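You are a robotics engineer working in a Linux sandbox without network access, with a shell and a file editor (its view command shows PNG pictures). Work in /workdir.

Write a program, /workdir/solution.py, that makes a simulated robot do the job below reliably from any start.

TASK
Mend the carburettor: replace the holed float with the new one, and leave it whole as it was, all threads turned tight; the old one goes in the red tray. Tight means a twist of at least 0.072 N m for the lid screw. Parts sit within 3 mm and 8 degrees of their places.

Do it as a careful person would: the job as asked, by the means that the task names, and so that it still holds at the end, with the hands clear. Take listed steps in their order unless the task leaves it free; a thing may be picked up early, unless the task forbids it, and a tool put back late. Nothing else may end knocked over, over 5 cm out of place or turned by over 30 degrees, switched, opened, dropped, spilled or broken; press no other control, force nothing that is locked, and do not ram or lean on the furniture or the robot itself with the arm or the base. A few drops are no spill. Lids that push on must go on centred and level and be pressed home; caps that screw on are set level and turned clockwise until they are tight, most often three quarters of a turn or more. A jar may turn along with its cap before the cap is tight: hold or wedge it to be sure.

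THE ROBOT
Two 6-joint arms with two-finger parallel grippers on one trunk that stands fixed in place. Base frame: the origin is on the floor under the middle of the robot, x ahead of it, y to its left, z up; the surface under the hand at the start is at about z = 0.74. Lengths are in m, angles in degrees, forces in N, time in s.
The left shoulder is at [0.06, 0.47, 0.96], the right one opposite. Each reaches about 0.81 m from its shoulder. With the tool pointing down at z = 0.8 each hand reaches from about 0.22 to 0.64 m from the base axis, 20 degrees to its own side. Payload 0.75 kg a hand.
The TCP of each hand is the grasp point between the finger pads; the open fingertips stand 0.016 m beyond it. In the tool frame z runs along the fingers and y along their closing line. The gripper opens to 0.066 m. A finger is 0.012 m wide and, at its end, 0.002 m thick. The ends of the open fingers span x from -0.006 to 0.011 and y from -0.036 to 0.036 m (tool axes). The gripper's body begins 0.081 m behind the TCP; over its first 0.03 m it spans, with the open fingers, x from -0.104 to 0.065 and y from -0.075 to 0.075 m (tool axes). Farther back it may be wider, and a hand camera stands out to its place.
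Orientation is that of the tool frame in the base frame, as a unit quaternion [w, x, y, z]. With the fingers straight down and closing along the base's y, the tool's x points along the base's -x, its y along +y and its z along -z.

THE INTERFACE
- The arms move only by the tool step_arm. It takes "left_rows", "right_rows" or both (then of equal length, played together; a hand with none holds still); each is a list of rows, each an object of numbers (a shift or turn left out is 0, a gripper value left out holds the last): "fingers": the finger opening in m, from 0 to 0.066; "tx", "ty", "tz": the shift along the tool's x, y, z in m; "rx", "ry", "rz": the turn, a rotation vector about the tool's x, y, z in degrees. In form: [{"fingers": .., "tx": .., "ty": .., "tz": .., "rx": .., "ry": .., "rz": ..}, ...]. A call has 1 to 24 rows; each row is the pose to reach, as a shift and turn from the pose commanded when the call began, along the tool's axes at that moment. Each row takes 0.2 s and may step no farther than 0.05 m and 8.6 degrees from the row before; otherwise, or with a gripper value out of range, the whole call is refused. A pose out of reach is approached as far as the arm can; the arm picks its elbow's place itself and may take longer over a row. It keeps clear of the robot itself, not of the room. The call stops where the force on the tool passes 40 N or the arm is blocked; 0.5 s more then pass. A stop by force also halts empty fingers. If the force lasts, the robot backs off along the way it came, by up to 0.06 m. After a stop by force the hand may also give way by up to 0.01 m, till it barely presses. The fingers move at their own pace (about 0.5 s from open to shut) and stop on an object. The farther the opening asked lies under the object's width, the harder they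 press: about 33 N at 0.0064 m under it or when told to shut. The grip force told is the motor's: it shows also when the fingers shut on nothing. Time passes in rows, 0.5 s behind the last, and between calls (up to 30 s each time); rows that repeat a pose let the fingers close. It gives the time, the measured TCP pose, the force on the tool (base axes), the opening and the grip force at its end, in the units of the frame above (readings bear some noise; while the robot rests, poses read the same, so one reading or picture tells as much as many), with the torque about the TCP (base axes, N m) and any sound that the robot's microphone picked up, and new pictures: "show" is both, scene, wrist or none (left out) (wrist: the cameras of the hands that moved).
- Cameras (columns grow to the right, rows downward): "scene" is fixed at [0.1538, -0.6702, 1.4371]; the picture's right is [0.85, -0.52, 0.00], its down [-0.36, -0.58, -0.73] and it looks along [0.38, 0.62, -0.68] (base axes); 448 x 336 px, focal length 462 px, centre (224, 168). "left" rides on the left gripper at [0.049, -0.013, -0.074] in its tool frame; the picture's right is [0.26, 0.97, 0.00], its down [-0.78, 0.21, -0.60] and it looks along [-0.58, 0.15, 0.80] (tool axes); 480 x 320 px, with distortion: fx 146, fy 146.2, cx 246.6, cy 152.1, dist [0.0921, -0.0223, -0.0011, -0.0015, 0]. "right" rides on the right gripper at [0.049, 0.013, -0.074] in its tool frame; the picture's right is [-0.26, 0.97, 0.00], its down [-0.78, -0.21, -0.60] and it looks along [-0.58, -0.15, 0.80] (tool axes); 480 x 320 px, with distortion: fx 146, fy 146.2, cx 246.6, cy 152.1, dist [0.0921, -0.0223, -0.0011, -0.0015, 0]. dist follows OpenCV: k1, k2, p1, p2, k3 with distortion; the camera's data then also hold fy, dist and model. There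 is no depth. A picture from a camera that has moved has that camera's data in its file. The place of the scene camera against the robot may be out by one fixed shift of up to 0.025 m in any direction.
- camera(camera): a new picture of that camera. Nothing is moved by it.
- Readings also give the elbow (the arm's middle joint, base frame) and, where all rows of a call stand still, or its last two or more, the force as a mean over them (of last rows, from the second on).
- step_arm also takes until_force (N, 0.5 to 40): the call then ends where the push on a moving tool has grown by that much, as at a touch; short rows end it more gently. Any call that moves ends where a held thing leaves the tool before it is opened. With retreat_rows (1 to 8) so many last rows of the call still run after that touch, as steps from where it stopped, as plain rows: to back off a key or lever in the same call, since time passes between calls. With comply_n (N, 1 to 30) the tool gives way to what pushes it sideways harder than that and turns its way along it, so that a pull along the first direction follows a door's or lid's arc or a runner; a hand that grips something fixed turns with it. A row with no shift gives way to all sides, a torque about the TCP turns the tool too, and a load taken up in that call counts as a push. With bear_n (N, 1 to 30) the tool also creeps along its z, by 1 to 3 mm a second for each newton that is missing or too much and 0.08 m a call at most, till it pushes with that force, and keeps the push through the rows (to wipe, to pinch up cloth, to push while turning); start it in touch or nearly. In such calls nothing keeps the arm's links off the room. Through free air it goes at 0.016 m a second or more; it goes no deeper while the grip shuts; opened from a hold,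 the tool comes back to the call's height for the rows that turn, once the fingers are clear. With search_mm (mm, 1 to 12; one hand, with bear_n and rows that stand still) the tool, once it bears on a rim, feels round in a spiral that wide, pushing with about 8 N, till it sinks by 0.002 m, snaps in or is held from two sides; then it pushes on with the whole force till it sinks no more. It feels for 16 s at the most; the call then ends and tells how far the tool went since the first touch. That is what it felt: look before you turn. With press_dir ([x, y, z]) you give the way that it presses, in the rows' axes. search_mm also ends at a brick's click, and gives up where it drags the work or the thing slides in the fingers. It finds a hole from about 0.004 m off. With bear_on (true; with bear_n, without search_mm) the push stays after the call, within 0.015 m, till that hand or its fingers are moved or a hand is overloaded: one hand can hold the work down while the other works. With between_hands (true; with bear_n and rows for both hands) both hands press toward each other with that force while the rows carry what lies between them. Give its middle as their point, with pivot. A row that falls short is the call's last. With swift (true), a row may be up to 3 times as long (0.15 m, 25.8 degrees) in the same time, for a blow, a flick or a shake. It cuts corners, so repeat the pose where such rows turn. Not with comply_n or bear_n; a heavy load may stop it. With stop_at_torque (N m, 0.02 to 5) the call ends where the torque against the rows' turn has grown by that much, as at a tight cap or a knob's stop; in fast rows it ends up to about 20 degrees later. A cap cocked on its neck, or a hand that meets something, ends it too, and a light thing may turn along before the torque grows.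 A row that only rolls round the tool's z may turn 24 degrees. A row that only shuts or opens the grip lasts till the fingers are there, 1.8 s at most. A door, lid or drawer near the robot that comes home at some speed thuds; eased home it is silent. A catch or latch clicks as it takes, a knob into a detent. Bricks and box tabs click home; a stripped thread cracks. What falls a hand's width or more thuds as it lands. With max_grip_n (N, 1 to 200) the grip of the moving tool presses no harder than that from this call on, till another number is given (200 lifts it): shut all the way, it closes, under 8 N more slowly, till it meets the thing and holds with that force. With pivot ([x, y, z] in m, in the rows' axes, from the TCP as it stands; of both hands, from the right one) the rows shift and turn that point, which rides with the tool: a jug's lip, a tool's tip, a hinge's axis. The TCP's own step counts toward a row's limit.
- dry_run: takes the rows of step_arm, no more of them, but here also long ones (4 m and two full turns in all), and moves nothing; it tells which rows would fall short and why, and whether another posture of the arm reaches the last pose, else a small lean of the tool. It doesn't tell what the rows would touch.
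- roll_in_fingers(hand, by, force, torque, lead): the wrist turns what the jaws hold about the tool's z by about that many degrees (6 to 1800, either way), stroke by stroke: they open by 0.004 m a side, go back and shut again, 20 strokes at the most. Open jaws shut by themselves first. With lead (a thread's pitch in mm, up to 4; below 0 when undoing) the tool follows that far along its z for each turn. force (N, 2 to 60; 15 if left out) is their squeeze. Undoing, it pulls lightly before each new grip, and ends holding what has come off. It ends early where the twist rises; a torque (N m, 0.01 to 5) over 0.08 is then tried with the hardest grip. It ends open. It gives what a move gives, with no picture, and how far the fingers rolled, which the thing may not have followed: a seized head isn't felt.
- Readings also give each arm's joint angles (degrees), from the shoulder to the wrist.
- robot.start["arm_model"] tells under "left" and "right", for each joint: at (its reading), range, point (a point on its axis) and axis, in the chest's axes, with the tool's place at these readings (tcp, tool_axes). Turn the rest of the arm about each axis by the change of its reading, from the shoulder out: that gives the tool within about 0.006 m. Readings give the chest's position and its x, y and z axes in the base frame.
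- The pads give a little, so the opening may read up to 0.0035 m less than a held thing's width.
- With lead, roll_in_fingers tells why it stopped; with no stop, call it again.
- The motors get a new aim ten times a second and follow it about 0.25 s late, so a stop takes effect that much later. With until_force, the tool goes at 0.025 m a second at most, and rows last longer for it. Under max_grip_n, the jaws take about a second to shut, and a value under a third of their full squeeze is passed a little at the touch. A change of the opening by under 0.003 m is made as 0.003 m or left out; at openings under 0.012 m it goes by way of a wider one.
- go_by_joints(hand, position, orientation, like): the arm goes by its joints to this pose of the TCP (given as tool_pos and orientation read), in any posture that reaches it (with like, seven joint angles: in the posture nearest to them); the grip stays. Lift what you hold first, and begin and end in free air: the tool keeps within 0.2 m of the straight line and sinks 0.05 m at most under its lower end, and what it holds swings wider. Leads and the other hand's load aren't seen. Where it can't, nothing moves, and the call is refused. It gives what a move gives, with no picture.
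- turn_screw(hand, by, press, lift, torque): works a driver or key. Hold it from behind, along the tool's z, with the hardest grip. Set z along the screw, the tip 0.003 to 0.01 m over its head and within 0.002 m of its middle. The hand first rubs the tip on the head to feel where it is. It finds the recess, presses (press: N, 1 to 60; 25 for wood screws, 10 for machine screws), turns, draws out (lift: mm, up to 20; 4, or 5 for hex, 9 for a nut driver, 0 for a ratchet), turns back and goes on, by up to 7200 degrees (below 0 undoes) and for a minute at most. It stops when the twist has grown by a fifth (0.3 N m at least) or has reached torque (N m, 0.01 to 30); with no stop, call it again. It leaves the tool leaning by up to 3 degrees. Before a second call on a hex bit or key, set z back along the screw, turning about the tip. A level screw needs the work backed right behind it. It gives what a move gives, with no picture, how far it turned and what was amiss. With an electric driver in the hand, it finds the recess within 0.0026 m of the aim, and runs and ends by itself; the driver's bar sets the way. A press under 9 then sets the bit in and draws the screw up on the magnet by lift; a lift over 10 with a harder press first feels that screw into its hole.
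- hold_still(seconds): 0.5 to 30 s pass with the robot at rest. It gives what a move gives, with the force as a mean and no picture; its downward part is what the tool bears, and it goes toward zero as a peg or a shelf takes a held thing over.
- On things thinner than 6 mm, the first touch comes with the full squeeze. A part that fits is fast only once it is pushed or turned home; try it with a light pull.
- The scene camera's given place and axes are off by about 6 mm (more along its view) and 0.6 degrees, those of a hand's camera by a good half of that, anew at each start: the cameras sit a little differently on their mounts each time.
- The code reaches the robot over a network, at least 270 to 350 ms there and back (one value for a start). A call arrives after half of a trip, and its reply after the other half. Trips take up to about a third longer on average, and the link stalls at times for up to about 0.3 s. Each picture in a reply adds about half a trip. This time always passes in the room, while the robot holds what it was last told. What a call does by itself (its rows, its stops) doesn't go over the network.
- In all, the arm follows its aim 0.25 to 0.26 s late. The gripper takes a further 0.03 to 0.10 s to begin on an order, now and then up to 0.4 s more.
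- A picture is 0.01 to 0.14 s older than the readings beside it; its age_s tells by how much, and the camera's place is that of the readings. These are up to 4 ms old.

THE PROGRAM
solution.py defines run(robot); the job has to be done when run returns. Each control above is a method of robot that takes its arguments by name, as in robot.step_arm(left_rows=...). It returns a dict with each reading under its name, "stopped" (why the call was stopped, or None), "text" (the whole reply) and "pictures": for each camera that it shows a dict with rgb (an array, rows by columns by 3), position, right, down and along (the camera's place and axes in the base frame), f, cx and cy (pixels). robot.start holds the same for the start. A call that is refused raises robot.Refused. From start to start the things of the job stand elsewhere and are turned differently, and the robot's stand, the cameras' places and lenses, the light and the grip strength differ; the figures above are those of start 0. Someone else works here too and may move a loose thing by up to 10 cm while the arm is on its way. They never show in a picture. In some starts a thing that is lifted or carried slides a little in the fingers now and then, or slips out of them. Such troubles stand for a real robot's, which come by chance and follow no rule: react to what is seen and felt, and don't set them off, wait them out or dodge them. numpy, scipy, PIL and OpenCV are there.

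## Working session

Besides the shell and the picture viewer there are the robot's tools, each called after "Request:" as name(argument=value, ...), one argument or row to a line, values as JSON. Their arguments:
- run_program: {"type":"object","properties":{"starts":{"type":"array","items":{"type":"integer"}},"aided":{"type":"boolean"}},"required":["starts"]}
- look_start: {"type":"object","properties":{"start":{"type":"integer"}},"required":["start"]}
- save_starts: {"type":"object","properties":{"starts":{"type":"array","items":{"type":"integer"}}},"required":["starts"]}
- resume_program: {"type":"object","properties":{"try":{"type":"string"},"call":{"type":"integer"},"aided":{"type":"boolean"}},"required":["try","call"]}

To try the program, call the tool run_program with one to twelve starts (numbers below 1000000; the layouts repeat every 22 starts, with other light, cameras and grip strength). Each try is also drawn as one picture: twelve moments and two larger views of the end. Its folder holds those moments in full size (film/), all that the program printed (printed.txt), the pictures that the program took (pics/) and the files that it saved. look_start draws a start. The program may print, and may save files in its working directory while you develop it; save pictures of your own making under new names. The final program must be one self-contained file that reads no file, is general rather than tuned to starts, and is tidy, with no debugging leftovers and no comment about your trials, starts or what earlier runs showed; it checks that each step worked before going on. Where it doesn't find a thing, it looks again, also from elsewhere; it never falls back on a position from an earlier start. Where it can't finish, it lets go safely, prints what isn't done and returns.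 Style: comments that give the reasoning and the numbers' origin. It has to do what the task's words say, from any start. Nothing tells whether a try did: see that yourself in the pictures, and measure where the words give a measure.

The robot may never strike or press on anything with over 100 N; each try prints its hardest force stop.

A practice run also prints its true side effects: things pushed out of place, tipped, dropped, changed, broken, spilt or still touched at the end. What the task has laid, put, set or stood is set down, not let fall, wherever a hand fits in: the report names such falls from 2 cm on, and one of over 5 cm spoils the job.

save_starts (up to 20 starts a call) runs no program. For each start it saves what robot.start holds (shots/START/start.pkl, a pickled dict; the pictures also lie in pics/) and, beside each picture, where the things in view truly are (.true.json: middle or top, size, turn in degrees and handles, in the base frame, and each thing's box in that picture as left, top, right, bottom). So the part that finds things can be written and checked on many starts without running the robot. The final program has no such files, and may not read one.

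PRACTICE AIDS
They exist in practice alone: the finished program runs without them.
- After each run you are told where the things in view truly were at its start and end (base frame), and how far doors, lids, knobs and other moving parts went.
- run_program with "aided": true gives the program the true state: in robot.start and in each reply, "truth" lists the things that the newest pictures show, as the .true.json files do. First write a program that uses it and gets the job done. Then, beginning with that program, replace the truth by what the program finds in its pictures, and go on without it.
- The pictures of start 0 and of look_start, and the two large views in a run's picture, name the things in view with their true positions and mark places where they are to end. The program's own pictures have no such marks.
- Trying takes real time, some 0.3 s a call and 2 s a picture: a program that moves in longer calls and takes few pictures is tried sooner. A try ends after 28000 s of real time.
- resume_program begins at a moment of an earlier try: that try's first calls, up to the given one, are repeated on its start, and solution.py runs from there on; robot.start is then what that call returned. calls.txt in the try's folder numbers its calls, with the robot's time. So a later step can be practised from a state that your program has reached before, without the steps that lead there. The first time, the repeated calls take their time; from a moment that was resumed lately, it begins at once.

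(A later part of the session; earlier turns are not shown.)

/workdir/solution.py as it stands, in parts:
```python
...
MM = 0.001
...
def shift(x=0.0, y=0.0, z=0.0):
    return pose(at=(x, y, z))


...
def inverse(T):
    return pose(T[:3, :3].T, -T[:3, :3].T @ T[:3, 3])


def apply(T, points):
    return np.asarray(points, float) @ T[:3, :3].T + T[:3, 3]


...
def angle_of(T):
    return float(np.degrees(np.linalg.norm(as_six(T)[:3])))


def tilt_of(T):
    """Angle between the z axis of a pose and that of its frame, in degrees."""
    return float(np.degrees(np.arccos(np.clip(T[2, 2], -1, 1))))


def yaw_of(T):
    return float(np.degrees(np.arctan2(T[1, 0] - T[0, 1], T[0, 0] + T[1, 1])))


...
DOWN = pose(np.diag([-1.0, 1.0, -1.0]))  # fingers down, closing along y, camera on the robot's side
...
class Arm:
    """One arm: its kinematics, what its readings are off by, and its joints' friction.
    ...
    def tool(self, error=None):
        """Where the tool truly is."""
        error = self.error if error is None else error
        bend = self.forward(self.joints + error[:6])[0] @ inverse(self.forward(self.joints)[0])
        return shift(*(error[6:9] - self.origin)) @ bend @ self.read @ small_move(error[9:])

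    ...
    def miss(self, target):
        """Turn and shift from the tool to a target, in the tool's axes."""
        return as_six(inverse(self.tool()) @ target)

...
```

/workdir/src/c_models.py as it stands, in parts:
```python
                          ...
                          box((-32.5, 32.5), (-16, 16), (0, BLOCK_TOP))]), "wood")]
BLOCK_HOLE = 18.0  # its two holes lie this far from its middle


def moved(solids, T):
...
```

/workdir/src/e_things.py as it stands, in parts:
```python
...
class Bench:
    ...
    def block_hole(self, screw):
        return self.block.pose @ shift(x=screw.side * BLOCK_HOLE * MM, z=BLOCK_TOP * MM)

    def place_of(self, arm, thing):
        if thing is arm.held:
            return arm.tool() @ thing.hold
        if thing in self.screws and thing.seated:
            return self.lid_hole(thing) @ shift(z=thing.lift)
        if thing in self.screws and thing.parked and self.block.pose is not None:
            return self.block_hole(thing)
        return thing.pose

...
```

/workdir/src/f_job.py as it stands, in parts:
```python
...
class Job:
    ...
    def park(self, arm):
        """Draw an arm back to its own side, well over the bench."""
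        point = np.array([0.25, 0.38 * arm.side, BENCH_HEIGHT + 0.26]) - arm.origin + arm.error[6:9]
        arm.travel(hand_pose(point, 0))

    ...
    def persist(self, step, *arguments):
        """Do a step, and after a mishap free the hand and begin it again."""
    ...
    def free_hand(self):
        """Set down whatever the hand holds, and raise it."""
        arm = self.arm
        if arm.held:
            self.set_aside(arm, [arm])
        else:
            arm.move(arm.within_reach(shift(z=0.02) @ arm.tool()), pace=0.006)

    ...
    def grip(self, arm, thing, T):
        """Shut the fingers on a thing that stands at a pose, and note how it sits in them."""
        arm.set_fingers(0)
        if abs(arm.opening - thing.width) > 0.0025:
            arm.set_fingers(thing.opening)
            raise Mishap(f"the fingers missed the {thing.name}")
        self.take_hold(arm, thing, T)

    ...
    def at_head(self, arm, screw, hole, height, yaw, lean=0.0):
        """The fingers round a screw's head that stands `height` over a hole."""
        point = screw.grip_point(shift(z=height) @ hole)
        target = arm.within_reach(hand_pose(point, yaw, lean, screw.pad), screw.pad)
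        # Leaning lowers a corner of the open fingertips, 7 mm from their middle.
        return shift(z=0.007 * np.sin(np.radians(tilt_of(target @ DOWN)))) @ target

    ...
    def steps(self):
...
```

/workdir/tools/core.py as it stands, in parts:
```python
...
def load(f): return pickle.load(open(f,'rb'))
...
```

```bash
            self.bench.find(self.arm, self.bench.block)

    def take_out(self, screw):
        """Unscrew a screw and stand it in the block."""
        arm = self.use(screw.arm)
        lift, strokes = self.inspect(arm, screw), 0
        while not (strokes >= 18 and self.draw_out(arm, screw)):
            if strokes > 60:
                raise Failure(f"the {screw.name} will not come undone")
            if lift < 0.7 * MM:  # a tight screw gives way only slowly to fingers
                self.wind(arm, screw, 1, 3, pace=4.0)
            count = 15 if strokes == 0 else 2
            self.wind(arm, screw, 1, count)
            strokes += count + 3 * (lift < 0.7 * MM)
            lift = self.inspect(arm, screw)
        self.plant(arm, screw, self.bench.block_hole, self.see_block)
        screw.parked = True

    def put_back(self, screw):
        """Take a screw from the block and stand it in its hole in the lid."""
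        bench, arm = self.bench, self.use(screw.arm)
        yaw = -90 * arm.side
        for height in (0.05, 0.05, 0.05, 0.016):
            planned = bench.block_hole(screw)
            target = self.at_head(arm, screw, planned, height, yaw)
            if np.linalg.norm(arm.miss(target)[3:5]) > 0.02:
                arm.travel(target, fingers=screw.opening)
            elif height < 0.05:
                arm.move(target, screw.opening, pace=0.008)
            else:
                continue
            self.see_block(bench.look(arm))
        hole = bench.block_hole(screw)
        arm.settle(self.at_head(arm, screw, hole, 0.008, yaw), 1 * MM, 2.5 * MM)
        arm.move(self.at_head(arm, screw, hole, 0.001, yaw), pace=0.003)
        arm.settle(self.at_head(arm, screw, hole, 0, yaw), 1 * MM, 0.4 * MM, tries=15)
        self.grip(arm, screw, hole)
        screw.parked = False
        arm.move(shift(z=0.02) @ arm.tool(), pace=0.003)
        self.plant(arm, screw, bench.lid_hole, lambda picture: None)
        screw.seated, screw.lift = True, Screw.TRAVEL

    def tighten(self, screw):
        """Run a screw down until its head is on the lid, and then turn it tight."""
        arm = self.use(screw.arm)
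        for _ in range(6):
            lift = self.inspect(arm, screw)
            if lift < 0.8 * MM:
                break
            self.wind(arm, screw, -1, 10)
        else:
            raise Failure(f"the {screw.name} does not go down its thread")
        self.wind(arm, screw, -1, 8)
        grip = arm.grip
        self.wind(arm, screw, -1, int(np.clip(6 + 2.5 * (33 - grip), 6, 40)), pace=4.0)
        self.inspect(arm, screw)

    # -- steps

    def choose_arms(self):
        """Give each screw to an arm that reaches it upright, and bring the block within their reach."""
        bench = self.bench
        for screw in bench.screws:
            point = bench.lid_hole(screw)[:3, 3]
            screw.arm = min(self.arms, key=lambda arm: max(arm.distance(point), 0.6))
        arms = [screw.arm for screw in bench.screws]
        if max(arm.distance(bench.block.pose[:3, 3]) for arm in arms) > UPRIGHT_REACH + 0.015:
            self.block_home = bench.block.pose if self.block_home is None else self.block_home
            self.move_aside(bench.block, arms)

    def remove_lid(self):
        self.move_aside(self.bench.lid, [])

    def remove_old_float(self):
        bench = self.bench
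        self.carry(bench.old_float, lambda: bench.tray.pose, self.put_in_tray)

    def fit_new_float(self):
        seat, depth = shift(z=CHAMBER_FLOOR * MM), (RIM - CHAMBER_FLOOR) * MM
        self.carry(self.bench.new_float, lambda: seat, lambda arm: self.fit_in(arm, seat, depth, arm.bearing((0, 0))))

    def replace_lid(self):
        self.carry(self.bench.lid, lambda: SEAT, lambda arm: self.fit_in(arm, SEAT, SPIGOT * MM, None))

    def return_block(self):
        block, home = self.bench.block, self.block_home

        def put(arm):
            yaw = self.hand_yaw(arm, block, home)
            arm.travel(arm.within_reach(self.holding_at(arm, shift(z=0.06) @ home, yaw)))
            self.set_down(arm, home, yaw)

        if home is not None:
            self.carry(block, lambda: home, put)

    def steps(self):
        right, left = self.bench.screws
        return [
            ("find the carburettor and the parts", self.survey),
            ("bring the screw block within reach", self.choose_arms),
            ("take the right screw out", self.take_out, right),
            ("take the left screw out", self.take_out, left),
            ("lift the lid off", self.remove_lid),
            ("put the holed float in the red tray", self.remove_old_float),
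            ("put the new float in the chamber", self.fit_new_float),
            ("put the lid back on", self.replace_lid),
            ("put the left screw back", self.put_back, left),
            ("put the right screw back", self.put_back, right),
            ("tighten the right screw", self.tighten, right),
            ("tighten the left screw", self.tighten, left),
            ("put the screw block back", self.return_block),
        ]


def run(robot):
    job = Job(robot)
    steps = job.steps()
    try:
        while steps:
            job.persist(*steps[0][1:])
            steps.pop(0)
        print("The carburettor is mended.")
    except (Failure, robot.Refused) as trouble:
        print(f"Giving up: {trouble}. Not done: " + "; ".join(step[0] for step in steps) + ".")
    try:
        job.free_hand()
        job.park(job.arm)
    except (Failure, robot.Refused) as trouble:
        print(f"The hand could not be drawn back: {trouble}.")
EOF
sed -i '1s/^import copy$/import copy\nimport itertools/' src/a_geometry.py; head -8 src/a_geometry.py
```

```text
/dev/vda        252G  2.1G   80G   3% /
689M	runs
000_left.json
000_left.png
000_right.json
000_right.png
000_scene.json
1 4.1 s step_arm
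2 7.3 s step_arm
3 9.1 s step_arm
4 9.4 s camera
5 11.3 s step_arm
import copy
import itertools

import cv2
import numpy as np
from scipy.spatial import ConvexHull
from scipy.spatial.transform import Rotation
```

```bash
cd /workdir; cat > exp/harness.py <<'EOF'


# ======================= development harness (not part of the final program)
import pickle, io, base64, zlib, functools, traceback
np.set_printoptions(precision=1, suppress=True, linewidth=220)
class H: truth=[]; n=0; time=0; origin=None; pics=0; job=None; depth=0
class Counted:
    def __init__(s,robot): s.__dict__['r']=robot
    def __getattr__(s,k):
        v=getattr(s.r,k)
        if k in('start','Refused'): return v
        def f(**a):
            H.n+=1; r=v(**a); H.time=r.get('time',H.time); H.reply=r
            if r.get('truth') and k=='camera': H.truth=r['truth']
            if k!='camera' and (r.get('sound') or (r.get('stopped') and 'until_force' not in a)): say('!!',r.get('sound'),r.get('stopped'))
            return r
        return f
def say(*a): print(f'{H.n:4d} {H.time:6.0f} '+' '*H.depth,*a)
def mm(T): return (T[:3,3]*1000).round(1)
def show(T): return f"{mm(T)} yaw {yaw_of(T@DOWN):.0f} lean {tilt_of(T@DOWN):.1f}"
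TN={'lid':'float chamber lid','holed float':'holed float','new float':'new float','screw block':'screw block','red tray':'red tray','left screw':'lid screw','right screw':'lid screw'}
MID={'lid':17,'holed float':26,'new float':26,'screw block':6,'red tray':11,'left screw':-2.7,'right screw':-2.7}
def vs(thing,T):
    if T is None: return 'None'
    c=apply(T,(0,0,MID[thing.name]*MM))*1000
    s=f'{thing.name} est {c} y{yaw_of(T):.0f} t{tilt_of(T):.0f}'
    ts=[t for t in H.truth if t['name']==TN[thing.name] and 'centre' in t]
    if ts and H.origin is not None:
        t=min(ts,key=lambda t:np.linalg.norm((np.array(t['centre'])-H.origin)*1000-c))
        s+=f" ERR {c-(np.array(t['centre'])-H.origin)*1000} true y{t['yaw']:.0f} t{t['tilt']}"
    return s
def after(cls,name,f):
    g=getattr(cls,name)
    @functools.wraps(g)
    def w(*a,**k):
        r=g(*a,**k); f(r,*a,**k); return r
    setattr(cls,name,w)
def traced(cls,name):
    g=getattr(cls,name)
    @functools.wraps(g)
    def w(s,*a,**k):
        say('>',name,*[getattr(x,'name',getattr(x,'hand',x if isinstance(x,(int,float)) else '')) for x in a]); H.depth+=1
        try: return g(s,*a,**k)
        finally: H.depth-=1
    setattr(cls,name,w)
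_look=Arm.look
def look(arm):
    p=_look(arm); p.before=arm.tool(); p.n=H.n
    cv2.imwrite(f'p{H.n:04d}.png',p.rgb[:,:,::-1].astype(np.uint8))
    if H.origin is None:
        for t in H.truth:
            if t['name']=='float chamber lid' and 'centre' in t: H.origin=np.r_[t['centre'][:2],.74]
    return p
Arm.look=look
def dumps(obj):
    class P(pickle.Pickler):
        def persistent_id(s,o):
            if isinstance(o,Counted): return 'robot'
            if isinstance(o,type) and globals().get(o.__name__) is o: return o.__name__
    b=io.BytesIO(); P(b).dump(obj); return zlib.compress(b.getvalue())
def loads(b,robot=None):
    class U(pickle.Unpickler):
        def persistent_load(s,i): return robot if i=='robot' else globals()[i]
    return U(io.BytesIO(zlib.decompress(b))).load()
def on_locate(f,b,arm,p,reaches): p.fit=f
after(Bench,'locate',on_locate)
def on_look(p,b,arm):
    say('look',arm.hand[0],show(arm.tool()),f'{p.fit.matched}/{p.fit.seen}',p.located,'corr',(arm.tool()-p.before)[:3,3]*1000,round(angle_of(inverse(p.before)@arm.tool()),1))
    open(f'p{H.n:04d}.st','wb').write(dumps((b,arm,{k:v for k,v in p.__dict__.items() if k not in('rgb','names','fit')},H.truth,H.origin)))
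after(Bench,'look',on_look)
after(Bench,'find_carburettor',lambda r,b,arm:say('carb',r,arm.hand,(arm.origin-arm.error[6:9])*1000,arm.error[:6]))
after(Bench,'spot',lambda r,b,arm,p,t:say('spot',r,vs(t,t.pose) if r else t.name))
after(Bench,'fit_hold',lambda r,b,arm,p:say('hold',r,apply(arm.held.hold,(0,0,arm.held.grip_height))*1000,vs(arm.held,arm.tool()@arm.held.hold)))
after(Bench,'head_lift',lambda r,b,arm,p,s,h:say('lift',None if r is None else round(r*1000,1),'expected',round(s.lift*1000,1),vs(s,h@shift(z=r or 0))))
after(Bench,'free_spot',lambda r,b,t,a:say('free',None if r is None else mm(r)))
after(Job,'lower',lambda r,j,arm,T,b:say('lowered',round(r*1000,1),'miss',arm.miss(T)[3:]*1000))
after(Job,'grip',lambda r,j,arm,t,T:say('grip',arm.opening,arm.grip,show(arm.tool()),apply(t.hold,(0,0,t.grip_height))*1000))
after(Job,'draw_out',lambda r,j,arm,s:say('draw',r,arm.opening,show(arm.tool())))
_fm=fit_mount
def fit_mount(n,s):
    r=_fm(n,s); say('mount',(r[0]-n)[:3,3]*1000,round(r[1],2)); return r
for n in 'use park calibrate pick set_down set_aside put_in_tray fit_in move_aside plant wind release free_hand'.split():
    if n!='use': traced(Job,n)
traced(Bench,'find')
_settle=Arm.settle
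def settle(arm,T,*a,**k):
    n=H.n; r=_settle(arm,T,*a,**k)
    if not r: say('unsettled',H.n-n,arm.miss(T)[3:]*1000,np.degrees(arm.miss(T)[:3]))
    return r
Arm.settle=settle
_move=Arm.move
def move(arm,T,fingers=None,pace=.025,**k):
    before=arm.tool(); r=_move(arm,T,fingers,pace,**k)
    if arm.held is not None and isinstance(arm.held,Screw) and pace==.002:
        tip=lambda T:apply(T@arm.held.hold,(0,0,-.01))*1000
        say('peck from',tip(before)-tip(T),'to',tip(arm.tool())-tip(T))
    return r
Arm.move=move
CP=None; STOP=99
_run=run
def run(robot):
    robot=Counted(robot)
    if CP: job,k0,H.n,H.origin=loads(base64.b64decode(CP),robot)
    else: job,k0=Job(robot),0
    H.job=job
    try:
        for k,step in enumerate(job.steps()):
            if k<k0: continue
            if k>=STOP: return
            open(f'cp{k:02d}_{H.n}.st','wb').write(dumps((job,k,H.n,H.origin)))
            say('=====',k,step[0]); job.persist(*step[1:])
        say('DONE')
    except (Failure,robot.Refused) as e:
        say('FAILED',repr(e)); print(traceback.format_exc()[-900:])
    job.free_hand(); job.park(job.arm)
EOF
cat > tools/mk.py <<'EOF'
import sys,glob,base64
s=''.join(open(f).read() for f in sorted(glob.glob('/workdir/src/*.py')))
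a=sys.argv[1:]
if a!=['final']:
    s+=open('/workdir/exp/harness.py').read()
    for x in a:
        if x.endswith('.st'): s+=f"CP={base64.b64encode(open(x,'rb').read())!r}\n"
        elif '=' in x: s+=x+'\n'
        else: s+=open(f'/workdir/exp/{x}.py').read()
open('/workdir/solution.py','w').write(s); compile(s,'s','exec')
EOF
python tools/mk.py STOP=3; python -m pyflakes solution.py 2>&1 | head
```

```text
python3.13: No module named pyflakes
```

Request:
run_program(
  starts=[0],
  aided=true,
)

```text
start 0: the program ran to its end; ended at 334 s after 194 calls; force stops 0; side effects: none; picture: runs/039_start0/film.png
truly, at the start (base frame, m): new float middle [0.333, -0.094, 0.766], turned -22.0 degrees; float chamber lid middle [0.433, -0.14, 0.821], turned -90.0 degrees; lid screw middle [0.433, -0.171, 0.806], turned -90.0 degrees; red tray top [0.479, 0.005, 0.744], turned -81.0 degrees; red tray middle [0.479, 0.005, 0.751], turned 99.0 degrees; cross screwdriver middle [0.312, -0.281, 0.755], turned 67.0 degrees; screw block middle [0.494, -0.257, 0.746], turned -110.0 degrees; carburettor leaflet middle [0.652, -0.156, 0.873], turned -89.0 degrees; finned head middle [0.348, -0.5, 0.755], turned -90.0 degrees; new barrel middle [0.506, -0.515, 0.778], turned -90.0 degrees
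truly, at the end (base frame, m): new float middle [0.333, -0.094, 0.766], turned -22.0 degrees; float chamber lid middle [0.433, -0.14, 0.821], turned -90.0 degrees; lid screw middle [0.487, -0.275, 0.752], turned 90.0 degrees; red tray top [0.479, 0.005, 0.744], turned -81.0 degrees; screw block middle [0.493, -0.258, 0.746], turned -111.0 degrees; cross screwdriver middle [0.312, -0.281, 0.755], turned 67.0 degrees; carburettor leaflet middle [0.652, -0.156, 0.873], turned -89.0 degrees; new barrel middle [0.506, -0.515, 0.778], turned -90.0 degrees; red tray middle [0.479, 0.005, 0.751], turned 99.0 degrees
ERR [ 3.3 -1.5 -0.4] true y99 t0
  23     38  spot True new float est [-100.3   46.6   25.8] y39 t0 ERR [-0.3  0.6 -0.2] true y-22 t0
  23     38  spot True screw block est [  60.9 -117.1    5.5] y70 t0 ERR [-0.1 -0.1 -0.5] true y-110 t0
  23     38  ===== 1 bring the screw block within reach
  23     38  ===== 2 take the right screw out
  26     43  look r [  1.5 -26.7 114.7] yaw 90 lean 0.2 102/105 True corr [ 0.   0.9 -0.2] 0.2
  28     46  look r [ -1.5 -28.7  98.3] yaw 90 lean 0.2 98/99 True corr [-0.3  0.  -0.3] 0.1
  28     46  lift -0.2 expected 0.0 right screw est [  0.  -31.   66.1] y0 t0 ERR [0.  0.  0.1] true y-90 t0
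  28     46  > wind right right screw 1 3
  45     74   unsettled 10 [-0.2 -1.7  0.4] [-0.3  0.1  0. ]
  55     97  > wind right right screw 1 15
  76    126   unsettled 10 [-0.3  0.2 -0.9] [ 0.3 -0.3  0.2]
  93    152   unsettled 10 [ 0.4 -0.7  1. ] [-0.6 -0.   0.2]
 131    226  look r [ -1.2 -26.4 100.9] yaw 90 lean 0.1 102/103 True corr [-0.1  0.6  0. ] 0.1
 131    226  lift 3.8 expected 3.1 right screw est [  0.  -31.   70.1] y0 t0 ERR [0.  0.  0.1] true y-103 t0
 140    242  draw False 0.0077 [ -3.  -28.1  88.6] yaw 128 lean 1.0
 140    242  > wind right right screw 1 2
 157    268  look r [ -0.5 -28.2 104.6] yaw 91 lean 0.2 97/99 True corr [-0.   0.3 -0.2] 0.1
 157    268  lift 4.6 expected 3.8 right screw est [  0.  -31.   70.9] y0 t0 ERR [0.  0.  0.9] true y150 t0
 163    279  draw False 0.0077 [ -2.  -29.2  88.7] yaw 129 lean 1.2
 163    279  > wind right right screw 1 2
 176    301  look r [  0.2 -28.  105.6] yaw 90 lean 0.3 97/98 True corr [-0.   0.3  0.1] 0.1
 176    301  lift 5.1 expected 3.8 right screw est [  0.  -31.   71.4] y0 t0 ERR [0.  0.  1.4] true y46 t0
 183    314  draw True 0.008 [ -1.3 -26.9 109.9] yaw 129 lean 0.8
 183    314  > plant right right screw  
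 187    321   look r [  55.3 -129.5   82.1] yaw 90 lean 0.8 0/0 False corr [0. 0. 0.] 0.0
 187    321   spot True screw block est [  61.2 -118.6    8.2] y70 t0 ERR [ 0.2 -1.6  2.2] true y-110 t0
 189    324   look r [  55.2 -133.8   46.1] yaw 90 lean 0.7 0/0 False corr [0. 0. 0.] 0.0
 189    324   spot True screw block est [  60.9 -118.5    7.5] y70 t0 ERR [-0.1 -1.5  1.5] true y-110 t0
 189    324   hold True [ 2.9 -0.2 11.7] right screw est [  55.4 -136.6   27.9] y-19 t0 ERR [ 0.4 -0.6  0.9] true y89 t1
 191    328   peck from [-0.5  0.2  7.4] to [-1.5 -0.8 -1.7]
 192    330   peck from [-1.5 -0.8  2.3] to [ 0.1 -0.1  0.8]
 192    330   > release right
```

```bash
cd /workdir; cat runs/039_start0/printed.txt | cut -c1-200
```

```text
   0      0  ===== 0 find the carburettor and the parts
   0      0  > park left
   1      4  > calibrate right
   8     12   mount [ 0.9  3.4 -0. ] 0.85
   9     12   carb True right [ 432.3 -126.9  740.4] [-0.2 -0.3 -0.3  5.1 -1.9 -2. ]
  11     16   look r [ -6.2  -4.6 164.7] yaw 93 lean 0.5 146/147 True corr [-1.3 -0.5 -1. ] 0.4
  14     22   look r [ -5.9  -5.5 150.2] yaw 43 lean 0.3 136/140 True corr [ 0.2  0.3 -0.3] 0.2
  17     27   look r [ -6.4  -6.3 190.5] yaw 3 lean 0.3 124/133 True corr [-0.1 -0.1  0.2] 0.2
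  19     30  look r [-53.5  41.2 201.8] yaw 50 lean 16.5 149/160 True corr [0.7 0.9 1. ] 0.3
  19     30  spot True red tray est [ 48.3 148.8   9.7] y-81 t0 ERR [ 2.3  3.8 -1.3] true y99 t0
  19     30  spot False new float
  19     30  spot True screw block est [  60.5 -118.2    4.4] y70 t0 ERR [-0.5 -1.2 -1.6] true y-110 t0
  21     34  look r [  29.9 -149.6  196.7] yaw 25 lean 0.6 104/107 True corr [-2.  -0.6 -0.4] 0.3
  21     34  spot True red tray est [ 48.1 145.1  10.6] y-80 t0 ERR [ 2.1  0.1 -0.4] true y99 t0
  21     34  spot False new float
  21     34  spot True screw block est [  61.8 -118.3    5.9] y70 t0 ERR [ 0.8 -1.3 -0.1] true y-110 t0
  23     38  look r [-129.    -1.8  197.3] yaw 53 lean 0.8 77/80 True corr [0.  0.2 0.1] 0.1
  23     38  spot True red tray est [ 49.3 143.5  10.6] y-79 t0 ERR [ 3.3 -1.5 -0.4] true y99 t0
  23     38  spot True new float est [-100.3   46.6   25.8] y39 t0 ERR [-0.3  0.6 -0.2] true y-22 t0
  23     38  spot True screw block est [  60.9 -117.1    5.5] y70 t0 ERR [-0.1 -0.1 -0.5] true y-110 t0
  23     38  ===== 1 bring the screw block within reach
  23     38  ===== 2 take the right screw out
  26     43  look r [  1.5 -26.7 114.7] yaw 90 lean 0.2 102/105 True corr [ 0.   0.9 -0.2] 0.2
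  28     46  look r [ -1.5 -28.7  98.3] yaw 90 lean 0.2 98/99 True corr [-0.3  0.  -0.3] 0.1
  28     46  lift -0.2 expected 0.0 right screw est [  0.  -31.   66.1] y0 t0 ERR [0.  0.  0.1] true y-90 t0
  28     46  > wind right right screw 1 3
  45     74   unsettled 10 [-0.2 -1.7  0.4] [-0.3  0.1  0. ]
  55     97  > wind right right screw 1 15
  76    126   unsettled 10 [-0.3  0.2 -0.9] [ 0.3 -0.3  0.2]
  93    152   unsettled 10 [ 0.4 -0.7  1. ] [-0.6 -0.   0.2]
 131    226  look r [ -1.2 -26.4 100.9] yaw 90 lean 0.1 102/103 True corr [-0.1  0.6  0. ] 0.1
 131    226  lift 3.8 expected 3.1 right screw est [  0.  -31.   70.1] y0 t0 ERR [0.  0.  0.1] true y-103 t0
 140    242  draw False 0.0077 [ -3.  -28.1  88.6] yaw 128 lean 1.0
 140    242  > wind right right screw 1 2
 157    268  look r [ -0.5 -28.2 104.6] yaw 91 lean 0.2 97/99 True corr [-0.   0.3 -0.2] 0.1
 157    268  lift 4.6 expected 3.8 right screw est [  0.  -31.   70.9] y0 t0 ERR [0.  0.  0.9] true y150 t0
 163    279  draw False 0.0077 [ -2.  -29.2  88.7] yaw 129 lean 1.2
 163    279  > wind right right screw 1 2
 176    301  look r [  0.2 -28.  105.6] yaw 90 lean 0.3 97/98 True corr [-0.   0.3  0.1] 0.1
 176    301  lift 5.1 expected 3.8 right screw est [  0.  -31.   71.4] y0 t0 ERR [0.  0.  1.4] true y46 t0
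 183    314  draw True 0.008 [ -1.3 -26.9 109.9] yaw 129 lean 0.8
 183    314  > plant right right screw  
 187    321   look r [  55.3 -129.5   82.1] yaw 90 lean 0.8 0/0 False corr [0. 0. 0.] 0.0
 187    321   spot True screw block est [  61.2 -118.6    8.2] y70 t0 ERR [ 0.2 -1.6  2.2] true y-110 t0
 189    324   look r [  55.2 -133.8   46.1] yaw 90 lean 0.7 0/0 False corr [0. 0. 0.] 0.0
 189    324   spot True screw block est [  60.9 -118.5    7.5] y70 t0 ERR [-0.1 -1.5  1.5] true y-110 t0
 189    324   hold True [ 2.9 -0.2 11.7] right screw est [  55.4 -136.6   27.9] y-19 t0 ERR [ 0.4 -0.6  0.9] true y89 t1
 191    328   peck from [-0.5  0.2  7.4] to [-1.5 -0.8 -1.7]
 192    330   peck from [-1.5 -0.8  2.3] to [ 0.1 -0.1  0.8]
 192    330   > release right
```

```bash
cd /workdir; ls runs | tail -3; python - <<'EOF'
p='src/c_models.py'; s=open(p).read()
s=s.replace("BLOCK_HOLE = 18.0  # its two holes lie this far from its middle\n","BLOCK_HOLE = 18.0  # its two holes lie this far from its middle\nBLOCK_LIFT = 2.7   # a screw's head stands this far over it\n")
open(p,'w').write(s)
p='src/e_things.py'; s=open(p).read()
s=s.replace("            return self.block_hole(thing)\n","            return self.block_hole(thing) @ shift(z=BLOCK_LIFT * MM)\n")
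open(p,'w').write(s)
p='src/f_job.py'; s=open(p).read()
s=s.replace('''        arm.move(self.at_head(arm, screw, hole, 0.001, yaw), pace=0.003)
        arm.settle(self.at_head(arm, screw, hole, 0, yaw), 1 * MM, 0.4 * MM, tries=15)
        self.grip(arm, screw, hole)
''','''        arm.move(self.at_head(arm, screw, hole, 0.003, yaw), pace=0.003)
        arm.settle(self.at_head(arm, screw, hole, 0.002, yaw), 1 * MM, 0.7 * MM, tries=15)
        self.grip(arm, screw, hole @ shift(z=BLOCK_LIFT * MM))
''')
s=s.replace("arm.settle(self.at_head(arm, screw, hole, 0.008, yaw), 1 * MM, 2.5 * MM)","arm.settle(self.at_head(arm, screw, hole, 0.01, yaw), 1 * MM, 2.5 * MM)")
s=s.replace("for height in (0.05, 0.05, 0.05, 0.016):","for height in (0.05, 0.05, 0.05, 0.018):")
open(p,'w').write(s)
EOF
python tools/mk.py
```

```text
037_start0
038_start44
039_start0
```

Request:
run_program(
  starts=[0],
  aided=true,
)

```text
start 0: the program ran to its end; ended at 1791 s after 1027 calls; force stops 1, the hardest at 40 N; side effects: none; picture: runs/040_start0/film.png
truly, at the start (base frame, m): new float middle [0.333, -0.094, 0.766], turned -22.0 degrees; float chamber lid middle [0.433, -0.14, 0.821], turned -90.0 degrees; lid screw middle [0.433, -0.171, 0.806], turned -90.0 degrees; red tray top [0.479, 0.005, 0.744], turned -81.0 degrees; red tray middle [0.479, 0.005, 0.751], turned 99.0 degrees; cross screwdriver middle [0.312, -0.281, 0.755], turned 67.0 degrees; screw block middle [0.494, -0.257, 0.746], turned -110.0 degrees; carburettor leaflet middle [0.652, -0.156, 0.873], turned -89.0 degrees; finned head middle [0.348, -0.5, 0.755], turned -90.0 degrees; new barrel middle [0.506, -0.515, 0.778], turned -90.0 degrees
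truly, at the end (base frame, m): new float middle [0.433, -0.14, 0.795], turned -34.0 degrees; float chamber lid middle [0.433, -0.14, 0.821], turned -91.0 degrees; lid screw middle [0.433, -0.171, 0.806], turned 26.0 degrees; holed float middle [0.482, 0.012, 0.77], turned -87.0 degrees; red tray top [0.479, 0.005, 0.744], turned -81.0 degrees; cross screwdriver middle [0.312, -0.281, 0.755], turned 67.0 degrees; finned head middle [0.348, -0.5, 0.755], turned -90.0 degrees; head nut middle [0.276, -0.61, 0.754], turned -90.0 degrees; brass washer middle [0.328, -0.61, 0.757], turned -90.0 degrees; head nut middle [0.276, -0.657, 0.754], turned -90.0 degrees; new barrel middle [0.506, -0.515, 0.778], turned -90.0 degrees; brass washer middle [0.328, -0.657, 0.757], turned -90.0 degrees; screw block middle [0.493, -0.257, 0.746], turned -111.0 degrees; new piston middle [0.433, -0.625, 0.762], turned -90.0 degrees; head nut middle [0.276, -0.704, 0.754], turned -90.0 degrees; brass washer middle [0.328, -0.704, 0.757], turned -90.0 degrees
 y0 t0 ERR [ 0.  -0.   0.2] true y-87 t0
 763   1313  > wind right left screw -1 10
 800   1383  look r [ -0.4  33.7 103.2] yaw 90 lean 0.4 174/176 True corr [-0.1 -0.   0.5] 0.1
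 800   1383  lift 2.5 expected 2.1 left screw est [ 0.  31.  68.8] y0 t0 ERR [ 0.  -0.  -0.2] true y121 t0
 800   1383  > wind right left screw -1 10
 837   1453  look r [  0.7  33.3 102.4] yaw 89 lean 0.2 175/179 True corr [-0.  -0.   0.4] 0.0
 837   1453  lift 1.5 expected 0.8 left screw est [ 0.  31.  67.8] y0 t0 ERR [ 0.  -0.   0.8] true y-36 t0
 837   1453  > wind right left screw -1 10
 886   1537  look r [ -1.6  35.6 101.9] yaw 90 lean 0.2 173/178 True corr [-0.1 -0.1  0.6] 0.1
 886   1537  lift 6.3 expected 0.0 left screw est [ 0.  31.  72.6] y0 t0 ERR [ 0.  -0.   6.6] true y-98 t0
 886   1537  > wind right left screw -1 10
 895   1552   !! None stopped in row 6 (right hand): the held thing left the tool; the commanded pose is now the measured one
 907   1574   !! None stopped in row 6 (right hand): the held thing left the tool; the commanded pose is now the measured one
 945   1635  look r [ -0.1  31.6 101.7] yaw 90 lean 0.6 174/182 True corr [ 0.1 -0.3  0.3] 0.1
 945   1635  lift None expected 2.1 left screw est [ 0.  31.  66.3] y0 t0 ERR [ 0.  -0.   0.3] true y-126 t0
 948   1639  look r [  1.8  33.6 103.8] yaw 61 lean 0.1 163/177 True corr [-0.   0.2  0.2] 0.1
 948   1639  lift 1.2 expected 2.1 left screw est [ 0.  31.  67.5] y0 t0 ERR [ 0.  -0.   1.5] true y-126 t0
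 948   1639  > wind right left screw -1 10
 980   1704  look r [-1.3 33.2 98.7] yaw 90 lean 0.6 166/170 True corr [-0.4  0.2  0.6] 0.1
 980   1704  lift 1.5 expected 0.0 left screw est [ 0.  31.  67.8] y0 t0 ERR [ 0.  -0.   1.8] true y-127 t0
 980   1704  > wind right left screw -1 10
1001   1736   unsettled 10 [ 0.9 -1.4 -0.9] [ 0.2 -0.1  0.2]
1024   1782  FAILED Failure('the left screw does not go down its thread')
Traceback (most recent call last):
  File "solution.py", line 1640, in run
    say('=====',k,step[0]); job.persist(*step[1:])
                            ~~~~~~~~~~~^^^^^^^^^^^
  File "solution.py", line 1098, in persist
    return step(*arguments)
  File "solution.py", line 1452, in tighten
    raise Failure(f"the {screw.name} does not go down its thread")
<run_path>.Failure: the left screw does not go down its thread

1024   1782  > free_hand
1025   1784   !! None stopped in row 6 (right hand): the held thing left the tool; the commanded pose is now the measured one
1025   1784  > park right
```

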